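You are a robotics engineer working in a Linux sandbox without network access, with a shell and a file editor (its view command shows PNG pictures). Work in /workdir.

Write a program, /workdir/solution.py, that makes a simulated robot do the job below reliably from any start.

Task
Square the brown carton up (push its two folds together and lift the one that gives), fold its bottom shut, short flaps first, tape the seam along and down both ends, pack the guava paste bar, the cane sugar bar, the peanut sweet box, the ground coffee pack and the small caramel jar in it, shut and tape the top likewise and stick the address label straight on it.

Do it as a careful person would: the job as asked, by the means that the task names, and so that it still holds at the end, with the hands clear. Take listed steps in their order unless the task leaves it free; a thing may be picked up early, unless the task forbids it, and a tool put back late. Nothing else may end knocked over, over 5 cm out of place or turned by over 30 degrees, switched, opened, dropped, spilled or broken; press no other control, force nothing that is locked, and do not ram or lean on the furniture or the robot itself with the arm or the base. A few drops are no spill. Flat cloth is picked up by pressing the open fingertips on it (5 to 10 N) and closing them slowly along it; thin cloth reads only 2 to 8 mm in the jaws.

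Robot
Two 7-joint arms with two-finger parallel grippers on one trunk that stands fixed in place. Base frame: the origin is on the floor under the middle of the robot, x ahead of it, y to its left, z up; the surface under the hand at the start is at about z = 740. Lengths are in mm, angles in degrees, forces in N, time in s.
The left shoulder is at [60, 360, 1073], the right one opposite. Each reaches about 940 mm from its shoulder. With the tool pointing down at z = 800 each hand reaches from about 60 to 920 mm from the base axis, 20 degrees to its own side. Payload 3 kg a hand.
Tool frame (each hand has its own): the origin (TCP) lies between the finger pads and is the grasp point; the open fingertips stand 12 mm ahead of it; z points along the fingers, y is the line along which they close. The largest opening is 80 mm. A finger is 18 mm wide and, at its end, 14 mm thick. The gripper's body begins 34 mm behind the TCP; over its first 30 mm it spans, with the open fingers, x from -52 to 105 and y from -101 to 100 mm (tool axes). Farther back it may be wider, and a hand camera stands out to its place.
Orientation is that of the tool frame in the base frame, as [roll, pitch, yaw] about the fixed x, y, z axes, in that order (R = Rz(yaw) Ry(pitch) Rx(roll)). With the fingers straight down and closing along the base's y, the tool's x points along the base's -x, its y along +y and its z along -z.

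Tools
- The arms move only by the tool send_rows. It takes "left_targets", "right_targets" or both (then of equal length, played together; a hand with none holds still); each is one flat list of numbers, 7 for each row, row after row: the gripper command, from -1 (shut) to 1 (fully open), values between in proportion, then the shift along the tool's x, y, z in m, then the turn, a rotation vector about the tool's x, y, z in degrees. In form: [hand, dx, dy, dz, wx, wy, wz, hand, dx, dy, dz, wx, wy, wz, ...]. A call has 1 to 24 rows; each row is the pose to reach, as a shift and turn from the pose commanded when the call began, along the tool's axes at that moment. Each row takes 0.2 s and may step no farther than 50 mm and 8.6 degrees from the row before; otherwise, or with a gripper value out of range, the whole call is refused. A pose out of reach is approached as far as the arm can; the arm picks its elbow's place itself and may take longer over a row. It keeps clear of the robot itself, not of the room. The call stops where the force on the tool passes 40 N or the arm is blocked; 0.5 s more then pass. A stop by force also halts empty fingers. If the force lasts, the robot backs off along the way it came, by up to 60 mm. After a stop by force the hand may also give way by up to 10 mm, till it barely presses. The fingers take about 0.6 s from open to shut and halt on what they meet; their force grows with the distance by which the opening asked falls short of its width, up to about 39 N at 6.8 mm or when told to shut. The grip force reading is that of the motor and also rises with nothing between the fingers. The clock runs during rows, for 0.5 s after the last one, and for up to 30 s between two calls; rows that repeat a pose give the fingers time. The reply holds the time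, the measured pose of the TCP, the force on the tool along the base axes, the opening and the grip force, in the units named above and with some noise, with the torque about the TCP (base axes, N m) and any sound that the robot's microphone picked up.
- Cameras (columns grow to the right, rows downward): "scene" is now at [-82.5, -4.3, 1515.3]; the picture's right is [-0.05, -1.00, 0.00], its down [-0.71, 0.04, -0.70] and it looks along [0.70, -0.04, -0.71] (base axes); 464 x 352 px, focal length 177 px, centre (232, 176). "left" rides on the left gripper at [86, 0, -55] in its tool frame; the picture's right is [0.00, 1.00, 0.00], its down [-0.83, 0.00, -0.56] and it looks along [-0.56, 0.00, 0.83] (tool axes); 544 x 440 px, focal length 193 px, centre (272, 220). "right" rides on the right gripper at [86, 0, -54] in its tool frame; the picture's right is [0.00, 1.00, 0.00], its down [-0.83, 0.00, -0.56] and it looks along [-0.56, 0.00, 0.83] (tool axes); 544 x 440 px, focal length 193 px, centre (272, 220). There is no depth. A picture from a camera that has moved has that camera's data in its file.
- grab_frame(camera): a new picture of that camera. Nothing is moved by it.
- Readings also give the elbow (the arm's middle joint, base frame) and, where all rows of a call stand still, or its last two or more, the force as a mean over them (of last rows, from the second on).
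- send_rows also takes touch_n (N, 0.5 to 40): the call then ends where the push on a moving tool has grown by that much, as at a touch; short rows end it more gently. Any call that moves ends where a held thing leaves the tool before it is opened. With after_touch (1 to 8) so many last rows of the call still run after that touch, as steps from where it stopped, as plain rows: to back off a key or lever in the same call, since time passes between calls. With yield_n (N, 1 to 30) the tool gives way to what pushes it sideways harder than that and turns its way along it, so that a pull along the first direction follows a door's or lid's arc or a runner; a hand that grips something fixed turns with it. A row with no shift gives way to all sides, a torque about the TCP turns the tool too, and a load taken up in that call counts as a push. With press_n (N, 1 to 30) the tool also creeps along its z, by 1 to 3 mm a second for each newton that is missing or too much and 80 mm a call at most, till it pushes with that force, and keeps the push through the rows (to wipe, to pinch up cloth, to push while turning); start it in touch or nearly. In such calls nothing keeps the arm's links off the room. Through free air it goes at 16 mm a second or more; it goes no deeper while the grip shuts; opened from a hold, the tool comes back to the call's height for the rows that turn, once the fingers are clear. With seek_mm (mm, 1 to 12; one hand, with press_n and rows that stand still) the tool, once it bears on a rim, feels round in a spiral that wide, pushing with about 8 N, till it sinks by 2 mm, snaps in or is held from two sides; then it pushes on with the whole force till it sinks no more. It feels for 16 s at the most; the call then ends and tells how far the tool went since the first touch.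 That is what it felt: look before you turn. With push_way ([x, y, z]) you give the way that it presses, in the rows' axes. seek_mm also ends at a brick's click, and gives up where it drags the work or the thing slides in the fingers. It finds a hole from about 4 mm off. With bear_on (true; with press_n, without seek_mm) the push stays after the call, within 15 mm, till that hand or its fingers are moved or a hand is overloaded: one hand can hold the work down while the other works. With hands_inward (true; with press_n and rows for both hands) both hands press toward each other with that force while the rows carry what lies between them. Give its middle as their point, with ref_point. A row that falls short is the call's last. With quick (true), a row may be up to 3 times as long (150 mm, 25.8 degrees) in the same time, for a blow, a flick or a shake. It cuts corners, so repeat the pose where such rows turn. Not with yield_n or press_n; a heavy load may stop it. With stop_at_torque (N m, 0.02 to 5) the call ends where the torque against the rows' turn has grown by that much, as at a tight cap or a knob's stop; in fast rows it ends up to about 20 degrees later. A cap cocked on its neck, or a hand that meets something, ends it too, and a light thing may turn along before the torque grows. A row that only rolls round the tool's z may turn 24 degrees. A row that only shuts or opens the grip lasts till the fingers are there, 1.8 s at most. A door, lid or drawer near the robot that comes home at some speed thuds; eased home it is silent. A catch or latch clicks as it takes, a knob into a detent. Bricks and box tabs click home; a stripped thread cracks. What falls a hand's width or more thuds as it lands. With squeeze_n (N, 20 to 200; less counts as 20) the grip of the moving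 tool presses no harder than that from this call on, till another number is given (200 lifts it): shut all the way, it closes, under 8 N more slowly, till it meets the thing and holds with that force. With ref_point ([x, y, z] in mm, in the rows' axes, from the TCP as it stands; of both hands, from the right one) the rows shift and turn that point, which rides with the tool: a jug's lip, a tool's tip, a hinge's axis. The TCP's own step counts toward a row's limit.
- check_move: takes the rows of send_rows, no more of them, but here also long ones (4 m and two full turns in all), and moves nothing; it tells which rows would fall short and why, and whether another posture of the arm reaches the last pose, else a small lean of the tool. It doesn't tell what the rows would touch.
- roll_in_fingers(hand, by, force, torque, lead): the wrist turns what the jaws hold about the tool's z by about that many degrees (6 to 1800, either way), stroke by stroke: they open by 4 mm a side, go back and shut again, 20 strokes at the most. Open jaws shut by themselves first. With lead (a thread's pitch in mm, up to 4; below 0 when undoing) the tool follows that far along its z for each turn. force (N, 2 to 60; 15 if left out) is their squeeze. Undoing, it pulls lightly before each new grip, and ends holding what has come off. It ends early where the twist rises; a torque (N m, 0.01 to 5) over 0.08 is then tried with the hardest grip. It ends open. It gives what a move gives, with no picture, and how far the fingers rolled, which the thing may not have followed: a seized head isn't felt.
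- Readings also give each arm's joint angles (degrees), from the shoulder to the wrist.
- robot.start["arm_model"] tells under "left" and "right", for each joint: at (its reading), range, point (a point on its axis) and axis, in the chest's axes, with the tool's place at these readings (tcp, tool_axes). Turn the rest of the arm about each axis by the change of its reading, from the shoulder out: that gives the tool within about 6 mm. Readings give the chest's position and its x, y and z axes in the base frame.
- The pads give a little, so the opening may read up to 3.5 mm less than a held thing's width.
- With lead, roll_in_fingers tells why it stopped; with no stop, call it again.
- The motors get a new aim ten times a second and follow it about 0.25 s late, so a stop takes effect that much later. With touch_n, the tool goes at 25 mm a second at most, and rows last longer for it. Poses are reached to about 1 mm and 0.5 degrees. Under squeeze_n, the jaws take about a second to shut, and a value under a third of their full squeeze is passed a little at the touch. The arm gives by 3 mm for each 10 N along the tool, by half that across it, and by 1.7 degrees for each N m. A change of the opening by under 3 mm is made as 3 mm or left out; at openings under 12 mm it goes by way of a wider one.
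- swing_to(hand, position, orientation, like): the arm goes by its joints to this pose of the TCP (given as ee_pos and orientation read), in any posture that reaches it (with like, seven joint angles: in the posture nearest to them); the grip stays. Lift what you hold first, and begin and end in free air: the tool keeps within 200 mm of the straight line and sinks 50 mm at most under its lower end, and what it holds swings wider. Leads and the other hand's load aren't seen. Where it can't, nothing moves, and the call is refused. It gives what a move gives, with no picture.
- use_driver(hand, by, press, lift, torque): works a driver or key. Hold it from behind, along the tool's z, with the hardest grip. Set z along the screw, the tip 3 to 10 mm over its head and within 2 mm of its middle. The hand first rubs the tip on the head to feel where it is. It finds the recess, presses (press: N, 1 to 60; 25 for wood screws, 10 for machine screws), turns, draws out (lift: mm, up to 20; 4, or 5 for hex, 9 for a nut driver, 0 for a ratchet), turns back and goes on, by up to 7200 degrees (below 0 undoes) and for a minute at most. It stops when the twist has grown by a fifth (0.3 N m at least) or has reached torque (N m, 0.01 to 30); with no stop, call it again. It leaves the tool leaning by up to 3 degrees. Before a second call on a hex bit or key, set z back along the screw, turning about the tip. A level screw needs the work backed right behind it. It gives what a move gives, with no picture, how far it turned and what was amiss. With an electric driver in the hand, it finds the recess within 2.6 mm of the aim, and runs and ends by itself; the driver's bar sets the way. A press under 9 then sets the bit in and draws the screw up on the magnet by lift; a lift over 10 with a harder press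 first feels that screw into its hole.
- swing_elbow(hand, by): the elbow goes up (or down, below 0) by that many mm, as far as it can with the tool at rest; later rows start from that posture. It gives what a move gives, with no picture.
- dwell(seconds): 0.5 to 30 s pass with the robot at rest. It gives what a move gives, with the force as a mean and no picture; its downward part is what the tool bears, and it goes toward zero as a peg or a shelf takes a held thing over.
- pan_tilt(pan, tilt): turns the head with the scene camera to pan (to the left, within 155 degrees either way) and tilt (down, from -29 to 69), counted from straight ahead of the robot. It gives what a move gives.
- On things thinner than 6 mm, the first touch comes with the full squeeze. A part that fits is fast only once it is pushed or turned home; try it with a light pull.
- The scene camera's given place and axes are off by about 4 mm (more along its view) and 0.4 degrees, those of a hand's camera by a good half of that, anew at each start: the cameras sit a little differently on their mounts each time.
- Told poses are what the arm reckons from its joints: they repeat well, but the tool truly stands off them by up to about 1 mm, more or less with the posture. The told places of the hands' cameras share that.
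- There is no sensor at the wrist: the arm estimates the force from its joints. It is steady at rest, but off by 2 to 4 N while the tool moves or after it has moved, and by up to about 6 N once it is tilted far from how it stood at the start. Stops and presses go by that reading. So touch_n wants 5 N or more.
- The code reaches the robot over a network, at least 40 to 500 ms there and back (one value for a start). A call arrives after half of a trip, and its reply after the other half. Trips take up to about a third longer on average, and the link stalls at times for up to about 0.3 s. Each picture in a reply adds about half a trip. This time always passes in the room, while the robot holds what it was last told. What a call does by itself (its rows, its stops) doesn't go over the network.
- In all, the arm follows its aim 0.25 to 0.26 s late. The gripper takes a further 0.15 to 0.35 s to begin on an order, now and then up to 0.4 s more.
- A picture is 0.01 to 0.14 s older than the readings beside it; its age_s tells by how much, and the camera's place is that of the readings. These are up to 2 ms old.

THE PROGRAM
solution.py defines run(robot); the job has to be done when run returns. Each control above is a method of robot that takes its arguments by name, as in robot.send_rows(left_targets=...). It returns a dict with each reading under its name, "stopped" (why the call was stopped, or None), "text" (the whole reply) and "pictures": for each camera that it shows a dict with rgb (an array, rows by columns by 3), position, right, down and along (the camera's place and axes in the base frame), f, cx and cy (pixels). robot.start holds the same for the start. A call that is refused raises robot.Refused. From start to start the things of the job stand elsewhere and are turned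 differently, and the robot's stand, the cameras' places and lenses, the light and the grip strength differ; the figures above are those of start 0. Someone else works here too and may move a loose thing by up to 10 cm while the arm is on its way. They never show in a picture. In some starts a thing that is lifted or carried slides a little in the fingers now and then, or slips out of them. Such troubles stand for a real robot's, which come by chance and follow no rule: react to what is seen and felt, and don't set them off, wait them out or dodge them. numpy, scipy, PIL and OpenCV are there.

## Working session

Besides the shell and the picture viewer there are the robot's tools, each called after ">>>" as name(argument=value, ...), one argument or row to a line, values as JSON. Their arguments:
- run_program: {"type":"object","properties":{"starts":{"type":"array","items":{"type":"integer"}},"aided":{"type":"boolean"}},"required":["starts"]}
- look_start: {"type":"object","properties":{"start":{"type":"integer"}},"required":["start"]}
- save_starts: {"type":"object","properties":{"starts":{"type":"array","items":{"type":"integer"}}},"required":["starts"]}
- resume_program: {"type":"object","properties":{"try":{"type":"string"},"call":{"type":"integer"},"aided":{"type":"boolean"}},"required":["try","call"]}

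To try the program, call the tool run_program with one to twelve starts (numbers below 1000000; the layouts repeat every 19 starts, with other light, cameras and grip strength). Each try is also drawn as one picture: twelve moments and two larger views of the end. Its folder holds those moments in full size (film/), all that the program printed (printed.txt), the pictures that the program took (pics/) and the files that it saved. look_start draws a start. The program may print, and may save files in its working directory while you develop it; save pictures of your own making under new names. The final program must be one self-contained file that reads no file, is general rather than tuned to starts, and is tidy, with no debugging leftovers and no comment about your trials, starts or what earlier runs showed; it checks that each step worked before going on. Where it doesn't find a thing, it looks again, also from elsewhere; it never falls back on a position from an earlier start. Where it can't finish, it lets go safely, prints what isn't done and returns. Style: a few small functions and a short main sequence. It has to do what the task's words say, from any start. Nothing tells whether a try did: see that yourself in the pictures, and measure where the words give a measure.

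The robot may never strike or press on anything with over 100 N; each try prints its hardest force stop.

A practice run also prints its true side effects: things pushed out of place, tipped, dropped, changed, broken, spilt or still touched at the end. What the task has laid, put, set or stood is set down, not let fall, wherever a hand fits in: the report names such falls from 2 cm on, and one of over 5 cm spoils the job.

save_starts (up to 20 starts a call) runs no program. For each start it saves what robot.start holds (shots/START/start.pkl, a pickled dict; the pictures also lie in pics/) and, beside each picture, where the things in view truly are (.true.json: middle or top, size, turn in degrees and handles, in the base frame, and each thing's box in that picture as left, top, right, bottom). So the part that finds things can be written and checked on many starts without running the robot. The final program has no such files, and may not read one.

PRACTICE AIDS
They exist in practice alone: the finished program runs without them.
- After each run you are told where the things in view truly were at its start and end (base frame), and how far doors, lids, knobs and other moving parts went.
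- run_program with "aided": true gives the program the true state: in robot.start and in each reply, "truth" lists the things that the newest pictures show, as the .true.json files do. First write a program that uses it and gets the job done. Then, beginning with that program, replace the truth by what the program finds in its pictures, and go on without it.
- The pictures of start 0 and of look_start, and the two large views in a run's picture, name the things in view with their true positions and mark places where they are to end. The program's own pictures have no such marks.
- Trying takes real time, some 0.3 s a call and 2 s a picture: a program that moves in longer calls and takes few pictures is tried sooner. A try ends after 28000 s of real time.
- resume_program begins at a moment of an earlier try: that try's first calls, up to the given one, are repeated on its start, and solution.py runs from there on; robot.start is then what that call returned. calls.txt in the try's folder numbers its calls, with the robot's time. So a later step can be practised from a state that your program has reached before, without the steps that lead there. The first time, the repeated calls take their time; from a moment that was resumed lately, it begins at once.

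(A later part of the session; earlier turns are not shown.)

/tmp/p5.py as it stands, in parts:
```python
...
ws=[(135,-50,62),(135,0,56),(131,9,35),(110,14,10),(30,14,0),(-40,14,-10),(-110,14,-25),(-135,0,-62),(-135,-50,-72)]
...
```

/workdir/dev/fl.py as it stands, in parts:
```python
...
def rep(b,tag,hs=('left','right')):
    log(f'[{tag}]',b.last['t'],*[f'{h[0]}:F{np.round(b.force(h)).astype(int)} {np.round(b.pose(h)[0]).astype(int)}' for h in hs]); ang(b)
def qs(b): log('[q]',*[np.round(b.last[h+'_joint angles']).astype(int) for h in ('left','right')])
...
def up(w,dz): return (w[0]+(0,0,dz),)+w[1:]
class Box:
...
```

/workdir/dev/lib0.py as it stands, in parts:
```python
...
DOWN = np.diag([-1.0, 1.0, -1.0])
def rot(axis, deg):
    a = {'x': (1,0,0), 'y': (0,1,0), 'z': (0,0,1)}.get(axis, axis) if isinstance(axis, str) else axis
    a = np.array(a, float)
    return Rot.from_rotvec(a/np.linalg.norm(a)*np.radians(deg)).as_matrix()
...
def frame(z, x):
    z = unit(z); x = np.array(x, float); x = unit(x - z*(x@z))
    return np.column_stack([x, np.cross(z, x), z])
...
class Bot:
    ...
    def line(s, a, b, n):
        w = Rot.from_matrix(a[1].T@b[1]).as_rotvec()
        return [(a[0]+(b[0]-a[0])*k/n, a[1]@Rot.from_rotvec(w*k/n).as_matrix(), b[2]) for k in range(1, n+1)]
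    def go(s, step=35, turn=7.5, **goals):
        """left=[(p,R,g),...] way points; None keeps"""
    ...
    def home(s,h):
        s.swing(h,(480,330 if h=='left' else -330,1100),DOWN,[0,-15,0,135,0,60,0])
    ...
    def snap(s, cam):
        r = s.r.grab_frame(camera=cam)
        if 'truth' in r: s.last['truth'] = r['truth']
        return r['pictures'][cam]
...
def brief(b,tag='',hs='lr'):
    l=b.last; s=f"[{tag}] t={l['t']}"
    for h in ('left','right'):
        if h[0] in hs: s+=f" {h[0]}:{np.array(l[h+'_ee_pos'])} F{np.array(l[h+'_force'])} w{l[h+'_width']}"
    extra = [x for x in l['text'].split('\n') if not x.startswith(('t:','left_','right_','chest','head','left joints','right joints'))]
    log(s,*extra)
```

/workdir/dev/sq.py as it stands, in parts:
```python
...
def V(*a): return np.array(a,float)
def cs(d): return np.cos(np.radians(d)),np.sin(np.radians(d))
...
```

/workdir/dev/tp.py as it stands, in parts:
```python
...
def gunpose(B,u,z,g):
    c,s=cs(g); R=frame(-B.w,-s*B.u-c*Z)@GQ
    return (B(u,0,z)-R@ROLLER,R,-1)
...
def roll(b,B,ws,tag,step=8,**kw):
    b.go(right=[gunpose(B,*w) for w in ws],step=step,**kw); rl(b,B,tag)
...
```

View /tmp/m.png

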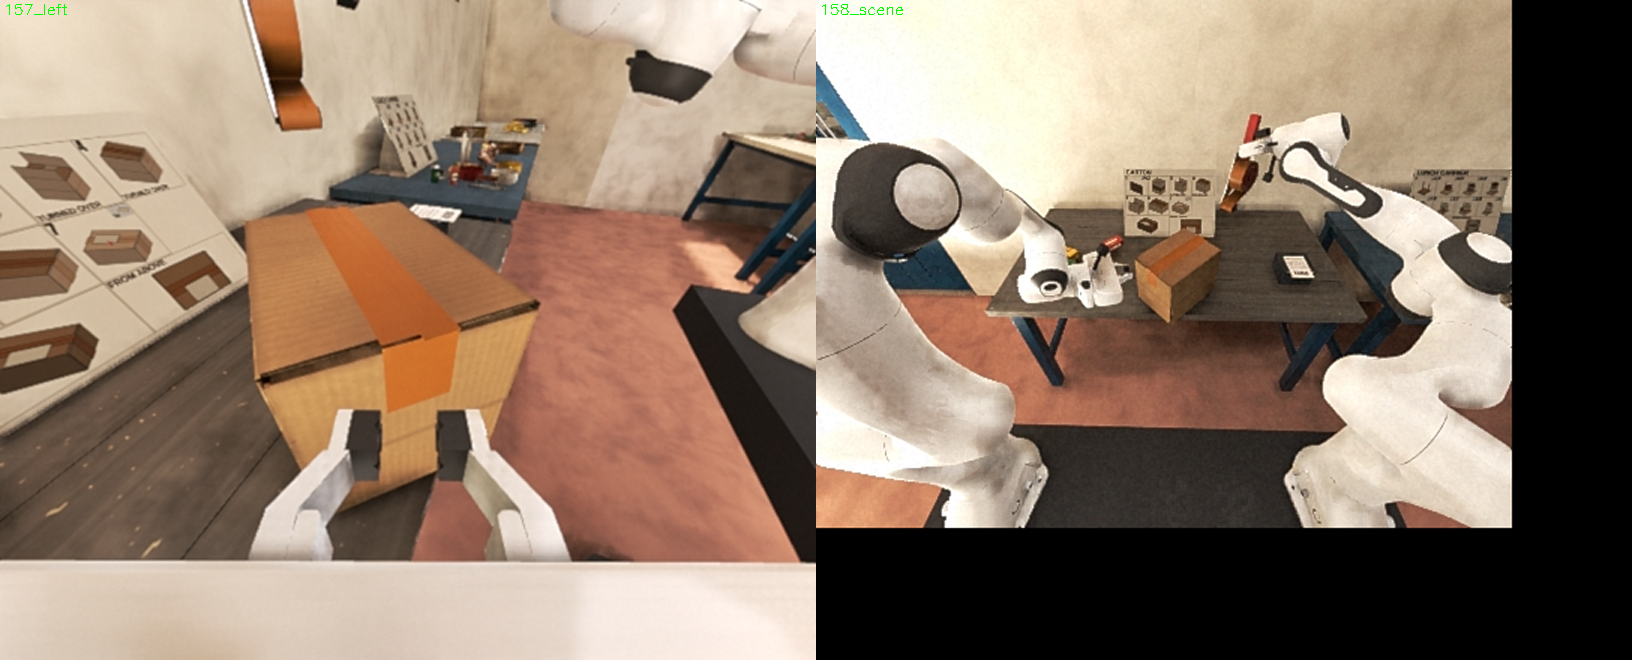

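```bash
cd /workdir/dev; cat > /tmp/p7.py <<'E'
import sys; sys.path.insert(0,'/workdir/dev'); sys.path.insert(0,'/tmp')
from p5 import *
b=Bot.__new__(Bot)
def run(h,q,ws,show=True):
    m=ARM[h]; lo,hi=np.degrees(m.rng.T); mg=99; jump=0; err=0
    q=m.ik(ws[0][0],ws[0][1],q)[0]
    if show: print(np.round(ws[0][0]),q.round())
    for a,c in zip(ws,ws[1:]):
        for w in b.line((*a[:2],0),(*c[:2],0),20):
            q2,e,an,P=m.ik(w[0],w[1],q,30); jump=max(jump,np.abs(q2-q).max()); q=q2; mg=min(mg,np.minimum(q-lo,hi-q).min()); err=max(err,e)
        if show: print(np.round(c[0]),q.round(),'elbow',P[3].round(),'wrist',P[5].round(),int(mg),int(jump),int(err))
    return int(mg),int(jump),int(err),q
if __name__=='__main__':
  for z,q in ((927,[0,43,68,132,-144,83,60]),(841,[5,61,63,128,-156,93,58])):
    B=Box((624,-34,z),-44)
    run('right',q,[gunpose(B,-133,-52,-76),gunpose(B,-133,-52,-40),gunpose(B,-150,-52,-55),gunpose(B,-150,50,-70),(B(-120,0,90),rot('z',-44)@GQ),((660,-312,z+70),GQ),((680,-312,769),GQ)])
E
python3 /tmp/p7.py
```

```text
[406. 177. 949.] [   6.   45.   64.  130. -145.   88.   57.]
[ 461.  124. 1035.] [ -28.   46.   88.  133. -139.   60.   71.] elbow [ 301. -394. 1291.] wrist [ 339.  -34. 1139.] 19 1 0
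[ 421.  162. 1005.] [ -11.   42.   79.  132. -139.   73.   67.] elbow [ 295. -324. 1297.] wrist [ 280.   19. 1106.] 19 1 0
[ 400.  182. 1069.] [  -8.   34.   82.  130. -132.   77.   53.] elbow [ 257. -306. 1328.] wrist [ 243.   43. 1150.] 19 1 0
[ 538.   49. 1017.] [-12.  46.  78. 101. -69.  88. -55.] elbow [ 311. -332. 1280.] wrist [ 455.   29. 1225.] 19 6 0
[ 660 -312  997] [ -76.   59.   91.  125.  -86.   56. -125.] elbow [ 206. -602. 1236.] wrist [ 524. -384. 1161.] 19 6 0Traceback (most recent call last):
  File "/tmp/p7.py", line 16, in <module>
    run('right',q,[gunpose(B,-133,-52,-76),gunpose(B,-133,-52,-40),gunpose(B,-150,-52,-55),gunpose(B,-150,50,-70),(B(-120,0,90),rot('z',-44)@GQ),((660,-312,z+70),GQ),((680,-312,769),GQ)])
    ~~~^^^^^^^^^^^^^^^^^^^^^^^^^^^^^^^^^^^^^^^^^^^^^^^^^^^^^^^^^^^^^^^^^^^^^^^^^^^^^^^^^^^^^^^^^^^^^^^^^^^^^^^^^^^^^^^^^^^^^^^^^^^^^^^^^^^^^^^^^^^^^^^^^^^^^^^^^^^^^^^^^^^^^^^^^^^^^^^^^^^^
  File "/tmp/p7.py", line 9, in run
    for w in b.line((*a[:2],0),(*c[:2],0),20):
             ~~~~~~^^^^^^^^^^^^^^^^^^^^^^^^^^
  File "/workdir/dev/lib0.py", line 54, in line
    return [(a[0]+(b[0]-a[0])*k/n, a[1]@Rot.from_rotvec(w*k/n).as_matrix(), b[2]) for k in range(1, n+1)]
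                   ~~~~^~~~~
TypeError: unsupported operand type(s) for -: 'tuple' and 'tuple'
```

```bash
cd /workdir/dev; cat > fp.py <<'E'
def tip_poses(B,to,k,gap):
    "both hands at fraction k of the quarter turn; gap: from the end walls"
    Q=rot('z',B.yaw+(-90-B.yaw)*k)@rot('x',-90*k)
    c=B(0,0,-45)*(1-k)+V(*to,0)*k; c[2]=np.interp(k,[0,.1,.35,.6,.85,1],[B.c[2]-45,915,925,915,870,830])
    o={}
    for h,sg in (('left',-1),('right',1)):
        n=sg*X; d=V(0,-cs(30)[0],cs(30)[1]); R=frame(-(cs(50)[1]*n+cs(50)[0]*d),n)
        o[h]=(c+Q@(n*(123.6+9*cs(50)[0]+gap)-12*R[:,2]),Q@R,1)
    return o
def tip(b,B,to):
    P=lambda k,gap: tip_poses(B,to,k,gap)
    w=P(0,35)
    b.go(**{h:[up(w[h],170),w[h]] for h in w}); b.go(**P(0,6),step=15); b.go(**P(0,-4.5),step=2.5); rep(b,'squeeze'); qs(b)
    for ks in ((.05,.1),(.2,.35,.5,.6),(.7,.85,.95,1)):
        b.go(**{h:[P(k,-4.5)[h] for k in ks] for h in w},step=15,turn=5); rep(b,'tip%g'%ks[-1])
    qs(b); b.go(**P(1,25),step=6); w=P(1,25); b.go(**{h:up(w[h],200) for h in w}); b.snap('scene'); rep(b,'lying')
def put_gun(b,B,u1,p,yaw):
    roll(b,B,[(u1-15,-52,-55)],'off',6)
    b.go(left=[(B(20,90,100),),((560,350,1150),DOWN)])
    G=rot('z',yaw); R=G@rot('y',-25)@DOWN@FL
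    b.go(right=[gunpose(B,u1-20,50,-70),(B(-120,0,100),rot('z',B.yaw)@GQ),((*p[:2],B.c[2]+70),R),((*p[:2],800),R)]); qs(b)
    b.go(right=((*p[:2],768),),step=6); brief(b,'down','r'); b.go(right=(None,None,0)); b.go(right=((*p[:2],1000),)); b.snap('right'); b.home('right')
E
cat > /tmp/p8.py <<'E'
import sys; sys.path.insert(0,'/workdir/dev'); sys.path.insert(0,'/tmp')
from p7 import *
exec(open('fp.py').read())
B=Box((626,-34,927),-44)
for h in ('left','right'):
    print(h); run(h,[0,-15,0,135,0,60,0],[(V(480,330 if h=='left' else -330,1100),DOWN),up(tip_poses(B,(595,-30),0,35)[h],170)]+[tip_poses(B,(595,-30),k,0)[h] for k in (0,.35,.6,1)])
E
python3 /tmp/p8.py
```

```text
left
[ 480.  330. 1100.] [  2. -23.   2. 139.   1.  65.   3.]
[ 496.   82. 1056.] [-49. -53.  87. 159.   0. -32.  -9.] elbow [ -40.  116. 1266.] wrist [ 298.  185. 1078.] 0 24 0
[522.  57. 886.] [-63. -76. 116. 150.  23. -32.   3.] elbow [ -18.   46. 1114.] wrist [309. 167. 933.] 0 43 34
[543.  86. 932.] [-58. -99.  97. 140. -32. -32.  79.] elbow [ -34.   53. 1015.] wrist [ 356.   99. 1014.] 0 43 84
[563. 100. 923.] [-64. -99.  99. 131. -32. -32.  88.] elbow [  -1.   45. 1011.] wrist [390.  76. 985.] 0 43 135
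[599. 109. 837.] [-156.  -99.  143.    6.  -96.  -32.  119.] elbow [357. 285. 959.] wrist [705. 106. 930.] 0 43 281
right
[ 480. -330. 1100.] [  2. -23.   2. 139.   1.  65.   3.]
[ 746. -159. 1056.] [  20.   43.  -30.   78.   85.  100. -187.] elbow [ 324. -305. 1257.] wrist [ 703. -351. 1165.] 21 16 0
[ 721. -135.  886.] [  22.   53.  -26.   83.   89.   94. -201.] elbow [ 349. -281. 1202.] wrist [ 690. -319. 1011.] 7 16 0
[ 681. -155.  932.] [  34.   38.  -35.  100.   78.   83. -168.] elbow [ 291. -260. 1281.] wrist [ 636. -299. 1098.] 7 16 0
[ 650. -163.  923.] [  39.   36.  -39.  104.   72.   82. -144.] elbow [ 276. -252. 1293.] wrist [ 618. -293. 1104.] 7 16 0
[ 599. -169.  837.] [  36.   44.  -36.  106.   74.   89. -114.] elbow [ 304. -241. 1254.] wrist [ 609. -304. 1016.] 7 16 0
```

```bash
cd /workdir/dev; ls; cat mk.sh; cat lib0.py; cat sq.py
```

```text
e1.py
e10.py
e2.py
e3.py
e4.py
e5.py
e6.py
e7.py
e8.py
e8tape.py
e9.py
fl.py
fp.py
geo.py
kin.py
last.sh
lib0.py
log.txt
mk.sh
mont.py
ps.py
sh.sh
show.sh
sq.py
t1.py
t2.py
tail.py
tp.py
#!/bin/bash
cd /workdir/dev; cat "$@" > ../solution.py; python3 -m py_compile ../solution.py && echo built
import numpy as np, cv2
from scipy.spatial.transform import Rotation as Rot
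_log=open('log.txt','w')
def log(*a):
    print(*a,file=_log,flush=True)
np.set_printoptions(precision=1,suppress=True,linewidth=200)
DOWN = np.diag([-1.0, 1.0, -1.0])
def rot(axis, deg):
    a = {'x': (1,0,0), 'y': (0,1,0), 'z': (0,0,1)}.get(axis, axis) if isinstance(axis, str) else axis
    a = np.array(a, float)
    return Rot.from_rotvec(a/np.linalg.norm(a)*np.radians(deg)).as_matrix()
def unit(v):
    v = np.array(v, float); return v/np.linalg.norm(v)
def frame(z, x):
    z = unit(z); x = np.array(x, float); x = unit(x - z*(x@z))
    return np.column_stack([x, np.cross(z, x), z])
STRICT=True
class Halt(Exception): pass
class Bot:
    def __init__(s, robot):
        s.r = robot; s.last = robot.start; s.cmd = {}; s.grip = {}
        for h in ('left','right'):
            s.sync(h); s.grip[h] = s.last[h+'_width']/40-1 if s.last[h+'_finger_force']<8 else -1.0
            s.grip[h] = float(np.clip(s.grip[h],-1,1))
    def pose(s, h):
        return np.array(s.last[h+'_ee_pos'], float), Rot.from_euler('xyz', s.last[h+'_orientation'], degrees=True).as_matrix()
    def force(s,h): return np.array(s.last[h+'_force'],float)
    def sync(s, h): s.cmd[h] = s.pose(h)
    def play(s, paths, **kw):
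        """paths: {hand: [(p, R, grip)...]}"""
        n = len(next(iter(paths.values())))
        for i in range(0, n, 24):
            args = {}; start={h:s.cmd[h][0] for h in paths}
            for h, path in paths.items():
                p0, R0 = s.cmd[h]; rows = []
                for p, R, g in path[i:i+24]:
                    rows += [float(g), *(R0.T@(p-p0)/1000), *Rot.from_matrix(R0.T@R).as_rotvec(degrees=True)]
                args[h+'_targets'] = [round(float(v),6) for v in rows]
            s.last = s.r.send_rows(**args, **kw)
            for h, path in paths.items():
                p, R, g = path[i:i+24][-1]; s.cmd[h] = (p, R); s.grip[h] = g
                moved=np.linalg.norm(p-start[h])
                if 'press_n' in kw and not s.last['stopped']:
                    q,Q=s.pose(h); w=Q@np.array(kw.get('push_way',(0,0,1.)))
                    s.cmd[h]=(q+w*max(0,-s.force(h)@w)/2.7,R)
                elif s.last['stopped'] or np.linalg.norm(s.pose(h)[0]-p)>15: s.sync(h)
                elif moved>60 and np.linalg.norm(s.force(h))<5: s.sync(h)
            if s.last['stopped'] or 'out of reach' in s.last['text'] or 'leant' in s.last['text']: log('!!',[x for x in s.last['text'].split('\n') if 'stopped in' in x or 'out of reach' in x or 'leant' in x], {h:s.pose(h)[0] for h in paths})
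            if STRICT and ('out of reach' in s.last['text'] or (s.last['stopped'] and 'touch_n' not in kw)): raise Halt()
            if s.last['stopped'] or any(np.linalg.norm(s.pose(h)[0]-paths[h][i:i+24][-1][0])>45 for h in paths): break
        return s.last
    def line(s, a, b, n):
        w = Rot.from_matrix(a[1].T@b[1]).as_rotvec()
        return [(a[0]+(b[0]-a[0])*k/n, a[1]@Rot.from_rotvec(w*k/n).as_matrix(), b[2]) for k in range(1, n+1)]
    def go(s, step=35, turn=7.5, **goals):
        """left=[(p,R,g),...] way points; None keeps"""
        kw = {k: goals.pop(k) for k in list(goals) if k not in ('left','right')}
        goals = {h: (g if isinstance(g, list) else [g]) for h, g in goals.items()}
        cur = {h: (*s.cmd[h], s.grip[h]) for h in goals}
        paths = {h: [] for h in goals}
        for i in range(max(map(len, goals.values()))):
            nxt = {}; n = 1
            for h in goals:
                w = goals[h][min(i, len(goals[h])-1)]; w = tuple(w)+(None,)*(3-len(w))
                nxt[h] = (cur[h][0] if w[0] is None else np.array(w[0], float), cur[h][1] if w[1] is None else w[1], cur[h][2] if w[2] is None else w[2])
                n = max(n, np.linalg.norm(nxt[h][0]-cur[h][0])/step, np.degrees(Rot.from_matrix(cur[h][1].T@nxt[h][1]).magnitude())/turn)
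            for h in goals: paths[h] += s.line(cur[h], nxt[h], int(np.ceil(n-1e-6)))
            cur = nxt
        return s.play(paths, **kw)
    def swing(s,h,p,R,like):
        s.last=s.r.swing_to(hand=h,position=[float(v) for v in p],orientation=[float(v) for v in Rot.from_matrix(R).as_euler('xyz',degrees=True)],like=[float(v) for v in like]); s.sync(h)
    def home(s,h):
        s.swing(h,(480,330 if h=='left' else -330,1100),DOWN,[0,-15,0,135,0,60,0])
    def say(s, tag=''):
        l = s.last
        log(f"[{tag}] t={l['t']} stop={l['stopped']}")
        for h in ('left','right'):
            log('   ', h[0], l[h+'_ee_pos'], l[h+'_orientation'], 'F', l[h+'_force'], 'T', l[h+'_wrist_torque'], 'w', l[h+'_width'], l[h+'_finger_force'], 'q', [round(v) for v in l[h+'_joint angles']], 'err', np.round(s.pose(h)[0]-s.cmd[h][0],1))
        extra = [x for x in l['text'].split('\n') if not x.startswith(('t:','left_','right_','chest','head','left joints','right joints'))]
        if extra: log('    ', extra)
    def truth(s, full=False):
        for t in s.last.get('truth', []):
            if full: log('     ', {k:v for k,v in t.items() if k not in ('box','moves','shut_open')})
            elif 'carton' in t['name'] : log('     ', t['name'], t.get('centre',t.get('top')), t.get('now',''), t.get('yaw',''), t.get('tilt',''))
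    def snap(s, cam):
        r = s.r.grab_frame(camera=cam)
        if 'truth' in r: s.last['truth'] = r['truth']
        return r['pictures'][cam]
    def cam_pose(s, eye, at, up=(0,0,1)):
        """tool pose so that hand camera is at eye looking at `at`; picture down ~ toward -up or so"""
        al = unit(np.array(at,float)-eye); dn = np.array(up,float); dn = unit(dn-al*(dn@al)); rt = np.cross(dn, al)
        C = np.column_stack([rt, dn, al]); Ct = np.column_stack([[0,1,0],[-0.8272,0,-0.562],[-0.562,0,0.8272]])
        R = C@Ct.T
        return np.array(eye,float)-R@np.array([86,0,-55.]), R
def ang(b):
    T={t['name'].replace('brown carton','').strip():t for t in b.last.get('truth',[]) if 'carton' in t['name']}
    o=[]
    for n,t in sorted(T.items()):
        if 'now' in t: o.append(''.join(w[0] for w in n.split())+'=%g'%t['now'])
    for n in ('','inside'):
        if n in T: t=T[n]; o.append(f"{n or 'body'} {t.get('centre',t.get('top'))} yaw {t['yaw']} tilt {t.get('tilt','')}")
    log('      ',' '.join(o)); return T
def brief(b,tag='',hs='lr'):
    l=b.last; s=f"[{tag}] t={l['t']}"
    for h in ('left','right'):
        if h[0] in hs: s+=f" {h[0]}:{np.array(l[h+'_ee_pos'])} F{np.array(l[h+'_force'])} w{l[h+'_width']}"
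    extra = [x for x in l['text'].split('\n') if not x.startswith(('t:','left_','right_','chest','head','left joints','right joints'))]
    log(s,*extra)
RL=rot('z',-90)@DOWN; RR=rot('z',90)@DOWN
def V(*a): return np.array(a,float)
def cs(d): return np.cos(np.radians(d)),np.sin(np.radians(d))
def T(b,name): return next(t for t in b.last['truth'] if t['name']==name)
def hold(b,h,n,rows=4,**kw):
    return b.play({h:[(*b.cmd[h],b.grip[h])]*rows},press_n=n,**kw)
def drag17(b):
    b.go(left=[((680,110,900),DOWN,.5),((680,110,775),)], right=[((680,-130,900),DOWN,.5),((680,-130,775),)])
    b.go(left=((680,110,762.5),),right=((680,-130,764),))
    pl,pr=b.cmd['left'][0],b.cmd['right'][0]
    b.go(left=(pl+(-125,-35,0),),right=(pr+(-125,-35,0),),step=15)
    b.go(left=((555,75,860),),right=((555,-165,860),))
def square(b,x,y):
    "x,y: middle of the flat carton"
    b.go(left=[((x,y+220,860),RL,.25),((x,y+220,753.5),)],right=[((x,y-220,860),RR,.25),((x,y-220,753.5),)])
    def tips(th):
        c,s=cs(th); fold=y+205+np.interp(th,[2,28,60],[0,5,-50])
        push=np.interp(th,[2,8,20,45,90],[15,15,3,1,1])
        l=V(x,fold+max(9,54-55*c/s)-push,753.5)
        r=V(x,fold-240-170*c-9-2*s+push,747.5+170*s-np.interp(th,[20,60],[0,12]))
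        return (l,RL,.25),(r,RR,.25)
    l,r=tips(2); b.go(left=(l[0]+(0,14,0),),right=(r[0]+(0,-14,0),),step=4); brief(b,'squeeze'); ang(b)
    way=list(RR.T@V(0,1,0))
    hold(b,'right',27,8,push_way=way); brief(b,'press'); ang(b)
    for dz in (8,12,20,25):
        b.go(right=(b.cmd['right'][0]+(0,0,dz),),step=dz/6,press_n=27,push_way=way); brief(b,'lift'); ang(b)
    for ths in ((30,35,40,45),(50,55,60,65,70,75,80,85,88)):
        w=[tips(t) for t in ths]; b.play({'left':[k[0] for k in w],'right':[k[1] for k in w]}); brief(b,'arc%d'%ths[-1]); ang(b)
    hold(b,'right',12,10,bear_on=True); brief(b,'bear'); ang(b)
    p=b.cmd['left'][0]; mid=b.pose('right')[0][1]+130
    b.go(left=[(p+(0,20,20),),((x,p[1]+20,960),),((x,mid+60,960),),((x,mid+60,935),)]); brief(b,'ltop'); ang(b)
    hold(b,'left',12,8,bear_on=True); brief(b,'bear'); ang(b)
    p=b.cmd['right'][0]
    b.go(right=[(p+(0,-15,15),),((x,p[1]-15,950),),((x,mid-80,950),),((x,mid-80,935),)])
    hold(b,'right',12,8,bear_on=True); brief(b,'bear'); ang(b)
    b.go(left=[(b.cmd['left'][0]+(0,0,40),),((x-30,mid+330,1020),)])
    p=b.pose('right')[0]
    def arc(th): 
        c,s=cs(th); return p+170*V(0,-c,s-1)
    def rel(ths,n):
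        d=b.cmd['right'][0]-arc(ths[0])
        b.play({'right':[(arc(t)+d,RR,.25) for t in ths]},press_n=n); brief(b,str(ths[-1]),'r'); ang(b)
    rel(range(90,137,2),12)
    p=b.pose('right')[0]
    b.go(right=[(p+(0,-30,45),),(p+(0,-30,120),)],step=10); ang(b)
    b.last=b.r.dwell(seconds=2); b.snap('scene'); ang(b)
def stand(b,x,y,to,yaw=0):
    "x,y: middle of the top wall of the lying tube"
    R=frame((1,0,0),(0,-1,0)); p=V(x-136+15,y,915)
    b.go(right=[((x-150,y,1050),DOWN,0),(p+(-80,0,80),R),(p+(-40,0,0),),(p,)]); brief(b,'at flap','r')
    b.go(right=(p,R,-1)); b.play({'right':[(p,R,-1)]*4}); brief(b,'pinch','r'); ang(b)
    b.go(right=(p+(0,0,170),),step=25); brief(b,'lift','r'); b.snap('scene'); ang(b)
    R1=rot('y',90)@R
    q=V(to[0],to[1],1085)+rot('z',yaw)@V(0,-86,0)
    b.go(right=[(q+(0,60,0),R1),(q,rot('z',yaw)@DOWN)]); brief(b,'hang','r'); b.snap('scene'); ang(b)
    b.go(right=(q+(0,0,-1085+740+272-15+5),),step=10); brief(b,'down','r'); b.snap('scene'); ang(b)
    b.go(right=(None,None,-.3)); b.go(right=(b.cmd['right'][0]+(0,0,80),)); b.snap('scene'); ang(b)
```

```bash
cd /workdir/dev; cat fl.py; cat tp.py; cat fp.py; cat e7.py; cat e8.py; cat tail.py
```

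```text
X,Y,Z=np.eye(3)
def rep(b,tag,hs=('left','right')):
    log(f'[{tag}]',b.last['t'],*[f'{h[0]}:F{np.round(b.force(h)).astype(int)} {np.round(b.pose(h)[0]).astype(int)}' for h in hs]); ang(b)
def qs(b): log('[q]',*[np.round(b.last[h+'_joint angles']).astype(int) for h in ('left','right')])
def lean(out,deg,cam=1):
    "tool down, leaning toward out by deg, camera toward cam*out"
    c,s=cs(deg); return frame(-c*Z-s*out,cam*out)
def onflap(H,out,phi,R,side=1,r=66,g=.25):
    c,s=cs(phi); d=c*Z-s*out; n=side*(c*out+s*Z)
    return (H+r*d+(2+9*abs(n@R[:,0]))*n-12*R[:,2],R,g)
def up(w,dz): return (w[0]+(0,0,dz),)+w[1:]
class Box:
    def __init__(s,c,yaw): s.c=V(*c); s.yaw=yaw; s.R=rot('z',yaw); s.u,s.w=s.R[:,0],s.R[:,1]
    def __call__(s,*p): return s.c+s.R@V(*p)
def splay(b,B):
    P=lambda sg,t: onflap(B(0,sg*86.5,0),sg*B.w,t,lean(sg*B.w,0),-1)
    both=lambda ts,dz=0: dict(left=[up(P(1,t),dz) for t in ts],right=[up(P(-1,t),dz) for t in ts])
    w=both([12],70)
    b.go(left=(B(0,200,170),)+w['left'][0][1:],right=(B(0,-200,170),)+w['right'][0][1:])
    b.go(**w); b.go(**both([12]+list(range(8,-101,-6)))); rep(b,'splay')
    b.go(**both([-80,-60,-40])); b.go(**both([-40],90)); b.snap('scene'); rep(b,'rel')
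def shorts(b,B,top=125):
    def P(sg,t): return onflap(B(sg*122,0,-4),sg*B.u,t,lean(sg*B.u,np.interp(t,[0,60,105,135],[-8 if sg>0 else 15,12,15,2])),r=np.interp(t,[0,90,135,150],[68,58,50,44]))
    both=lambda ts,dz=0: dict(left=[up(P(-1,t),dz) for t in ts],right=[up(P(1,t),dz) for t in ts])
    w=both([-10],60)
    b.go(left=(B(-120,150,160),w['left'][0][1]),right=(B(120,-150,160),w['right'][0][1]))
    b.go(**w); b.go(**both([-10])); b.go(**both(range(-10,106,5))); rep(b,'short105')
    b.go(**both(list(range(110,top+1,5)))); rep(b,'short'); qs(b)
    b.go(**both(range(top,40,-10))); b.go(left=[up(P(-1,45),60),(B(-120,100,150),)],right=[up(P(1,45),60),(B(120,-150,150),)]); b.snap('scene'); rep(b,'rel')
def longs(b,B):
    P=lambda sg,t: onflap(B(0,sg*86.5,0),sg*B.w,t,lean(sg*B.w,np.interp(t,[-60,0,60],[10,25,45])),r=np.interp(t,[0,60],[66,52]))
    Rh=lean(B.w,0)
    b.go(left=(B(0,100,150),Rh,1),right=(B(0,-190,150),)+P(-1,-66)[1:])
    b.go(left=[(B(0,40,130),),(B(0,40,55),)],right=[(B(0,-190,60),),(B(0,-190,20),)])
    b.go(left=(B(0,40,7),),step=8); rep(b,'hold')
    b.go(right=[P(-1,t) for t in range(-66,1,6)]); rep(b,'r0')
    for t in (24,48,72): b.go(right=[P(-1,k) for k in range(t-18,t+1,6)]); rep(b,'r%d'%t)
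    b.go(right=[P(-1,t) for t in (78,84,90,93)]); rep(b,'r90'); qs(b)
    b.go(left=[(B(0,45,70),),(B(0,100,130),),(B(0,190,130),)+P(1,-66)[1:],(B(0,190,20),)]); rep(b,'left off')
    b.go(left=[P(1,t) for t in range(-66,1,6)]); rep(b,'l0')
    b.go(left=[P(1,t) for t in range(6,55,6)]); rep(b,'l54')
    b.go(left=[P(1,t) for t in (60,66,72,78,84,90,93,93,93)]); rep(b,'l90'); qs(b)
    both=lambda ts,dz=0: dict(left=[up(P(1,t),dz) for t in ts],right=[up(P(-1,t),dz) for t in ts])
    b.go(**both(range(80,10,-10))); b.go(left=(B(0,150,150),),right=(B(0,-150,150),)); b.snap('scene'); rep(b,'rel')
def centre(b):
    t=T(b,'brown carton inside'); a=V(*T(b,'brown carton back wall')['centre']); c=V(*t['top']); yaw=(t['yaw']+90)%180-90
    u=rot('z',yaw)[:,0]; c=c+u*((a-c)@u)/2; c[2]=a[2]+51; log(c,yaw)
    return Box(c,yaw)
GA=50; FL=rot('z',180); GQ=rot('y',-26)@DOWN@FL; ROLLER=GQ.T@V(233-GA,-31,0)
def gunpose(B,u,z,g):
    c,s=cs(g); R=frame(-B.w,-s*B.u-c*Z)@GQ
    return (B(u,0,z)-R@ROLLER,R,-1)
def shut(b,h): b.play({h:[(*b.cmd[h],-1)]*5})
def pick_gun(b,h,yaw,shift=25):
    G=rot('z',yaw); R=G@DOWN@FL; p=V(*h)+GA*G[:,0]
    if shift:
        b.go(right=[(p+(-60,0,300),G@RR,0),(p+(0,0,260),R,0),(p+(0,0,50),)]); b.go(right=(p+(0,0,16),),step=10); shut(b,'right')
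        p=p+shift*G[:,1]; b.go(right=(p+(0,0,17),),step=8); b.go(right=(None,None,0)); b.snap('right')
    b.go(right=(p,G@GQ),step=6); brief(b,'gun','r'); b.snap('right'); shut(b,'right')
    b.go(right=(p+(0,0,30),),step=8); b.go(right=(p+(0,0,300),)); brief(b,'gun','r'); b.snap('right')
def look(b,eye,at,up=(0,0,-1),h='left'):
    p,R=b.cam_pose(V(*eye),at,up); b.go(**{h:(p,R)}); b.snap(h)
def rl(b,B,tag):
    p,R=b.pose('right'); log(f'[{tag}]',b.last['t'],'roller',B.R.T@(p+R@ROLLER-B.c),'F',B.R.T@b.force('right'),'T',np.round(B.R.T@b.last['right_wrist_torque'],2),'L',B.R.T@b.force('left'),b.last['right_width'],[x for x in b.last['text'].split('\n') if 'ound' in x or 'hear' in x]); ang(b)
def roll(b,B,ws,tag,step=8,**kw):
    b.go(right=[gunpose(B,*w) for w in ws],step=step,**kw); rl(b,B,tag)
def proll(b,B,ws,n,way,tag,step=8):
    "rows relative: keeps the offset that press_n has built up"
    w0=gunpose(B,*ws[0]); d=b.cmd['right'][0]-w0[0]; d=way*(d@way)
    b.go(right=[(gunpose(B,*w)[0]+d,)+gunpose(B,*w)[1:] for w in ws],step=step,press_n=n,push_way=list(b.cmd['right'][1].T@way)); rl(b,B,tag)
def gun(b,B):
    b.snap('left'); b.snap('scene')
    try: t=T(b,'red tape gun')
    except StopIteration: return
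    p,R=b.pose('right'); G=R@GQ.T
    log('    gun h',G.T@(V(*t['handles'][0])-p)+(GA,0,0),'c',G.T@(V(*t['centre'])-p)-(93-GA,21,0),t['yaw'],t['tilt'],b.last['right_finger_force'])
def elbow(b,z):
    b.last=b.r.swing_elbow(hand='right',by=float(z-b.last['right_elbow'][2])); log('[elbow]',b.last['right_elbow'],np.round(b.last['right_joint angles']),b.last['stopped'],[x for x in b.last['text'].split('\n') if not x.startswith(('t:','left_','right_','chest','head'))])
def arc(u0,z0,sg,phis,gs,pens):
    return [(u0+sg*(13-d)*cs(f)[1],z0+(13-d)*cs(f)[0],g) for f,g,d in zip(phis,gs,pens)]
def tape(b,B,ez=1120):
    p,R,_=gunpose(B,175,-50,62)
    b.go(right=[((780,-290,1130),gunpose(B,0,0,0)[1]),((*p[:2],1050),R)]); qs(b)
    b.swing('right',(*p[:2],1050),R,[-40,62,55,70,35,45,-35]); qs(b)
    Rh=lean(-B.u,10)
    b.go(left=[(B(-70,120,170),Rh,1),(B(-70,0,120),),(B(-70,0,75),)]); b.go(left=(B(-70,0,19),),step=8); rep(b,'h1')
    hold(b,'left',24,10,bear_on=True,push_way=list(Rh.T@-Z)); rep(b,'hold'); qs(b)
    roll(b,B,[(175,-50,62),(152,-50,62)],'near',20); qs(b)
    b.go(right=gunpose(B,120,-50,62),touch_n=5,step=3); rl(b,B,'touch')
    p,R=b.pose('right'); u0=(p+R@ROLLER-B.c)@B.u; u1=u0-271
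    roll(b,B,[(u0-5.5,-50,62)]*2+[(u0-5.5,-25,67),(u0-5.5,1,70)],'up',6)
    roll(b,B,[(u0+2,2,70),(u0,11,50),(u0-8,18,25)],'hop',12); elbow(b,ez)
    roll(b,B,[(u0-15,18,10)],'hop',12); elbow(b,ez)
    roll(b,B,[(u0-19,18,-4),(u0-19,15,-4)],'hop',12)
    proll(b,B,[(u0-19,15,-4)]*5,10,-Z,'land',10)
    proll(b,B,[(u0-19,15,-4),(25,15,-4)],10,-Z,'top',10); qs(b)
    if b.last['right_width']>23.3: raise Halt()
    b.go(left=(B(-70,0,40),),step=6)
    Rs=lean(B.w,30)
    b.go(left=[(B(-70,20,80),),(B(-50,90,80),Rs,-.5),(B(20,75,50),)]); b.go(left=(B(20,66,15),),step=6)
    hold(b,'left',20,8,bear_on=True,push_way=list(Rs.T@-Z)); rl(b,B,'hold')
    proll(b,B,[(25,15,-4),(u1+17,15,-4)],10,-Z,'top',10); qs(b)
    roll(b,B,[(u1+15,18,-4),(u1+2,14,-35),(u1-5,-3,-68)],'hop',12); qs(b)
    b.go(right=gunpose(B,u1+15,-3,-68),touch_n=5,step=2.5); rl(b,B,'touch')
    p,R=b.pose('right'); u1=(p+R@ROLLER-B.c)@B.u
    roll(b,B,[(u1+7,-3,-68)]*2+[(u1+7,-52,-70)],'down',6); qs(b)
    return u1
def tip_poses(B,to,k,gap):
    "both hands at fraction k of the quarter turn; gap: from the end walls"
    Q=rot('z',B.yaw+(-90-B.yaw)*k)@rot('x',-90*k)
    c=B(0,0,-45)*(1-k)+V(*to,0)*k; c[2]=np.interp(k,[0,.1,.35,.6,.85,1],[B.c[2]-45,915,925,915,870,830])
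    o={}
    for h,sg in (('left',-1),('right',1)):
        n=sg*X; d=V(0,-cs(30)[0],cs(30)[1]); R=frame(-(cs(50)[1]*n+cs(50)[0]*d),n)
        o[h]=(c+Q@(n*(123.6+9*cs(50)[0]+gap)-12*R[:,2]),Q@R,1)
    return o
def tip(b,B,to):
    P=lambda k,gap: tip_poses(B,to,k,gap)
    w=P(0,35)
    b.go(**{h:[up(w[h],170),w[h]] for h in w}); b.go(**P(0,6),step=15); b.go(**P(0,-4.5),step=2.5); rep(b,'squeeze'); qs(b)
    for ks in ((.05,.1),(.2,.35,.5,.6),(.7,.85,.95,1)):
        b.go(**{h:[P(k,-4.5)[h] for k in ks] for h in w},step=15,turn=5); rep(b,'tip%g'%ks[-1])
    qs(b); b.go(**P(1,25),step=6); w=P(1,25); b.go(**{h:up(w[h],200) for h in w}); b.snap('scene'); rep(b,'lying')
def put_gun(b,B,u1,p,yaw):
    roll(b,B,[(u1-15,-52,-55)],'off',6)
    b.go(left=[(B(20,90,100),),((560,350,1150),DOWN)])
    G=rot('z',yaw); R=G@rot('y',-25)@DOWN@FL
    b.go(right=[gunpose(B,u1-20,50,-70),(B(-120,0,100),rot('z',B.yaw)@GQ),((*p[:2],B.c[2]+70),R),((*p[:2],800),R)]); qs(b)
    b.go(right=((*p[:2],768),),step=6); brief(b,'down','r'); b.go(right=(None,None,0)); b.go(right=((*p[:2],1000),)); b.snap('right'); b.home('right')
def main(b):
    drag17(b)
    square(b,586,-45)
    c=T(b,'brown carton back wall')['centre']
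    stand(b,c[0],c[1],(625,-20),-46)
    b.home('right'); b.home('left'); b.snap('scene')
    splay(b,centre(b)); shorts(b,centre(b)); longs(b,centre(b)); centre(b)
def main(b):
    B=Box((623.7,-33.8,927),-44)
    u1=tape(b,B)
    for g in (-60,-52,-46,-40,-34): roll(b,B,[(u1+5,-52,g)],'cut%d'%g,6)
    roll(b,B,[(u1-20,-52,-55)],'off',6)
    b.go(left=[(B(20,90,100),),((600,350,1150),DOWN)]); roll(b,B,[(u1-30,40,-45),(-120,80,-10),(120,80,10),(250,80,10)],'away',30); qs(b)
    look(b,B(-230,60,110),B(-100,0,-10)); b.snap('scene')
def run(robot):
    b=Bot(robot)
    try: main(b)
    except Halt: b.say('HALT'); b.snap('scene'); ang(b); b.snap('left'); b.snap('right')
```

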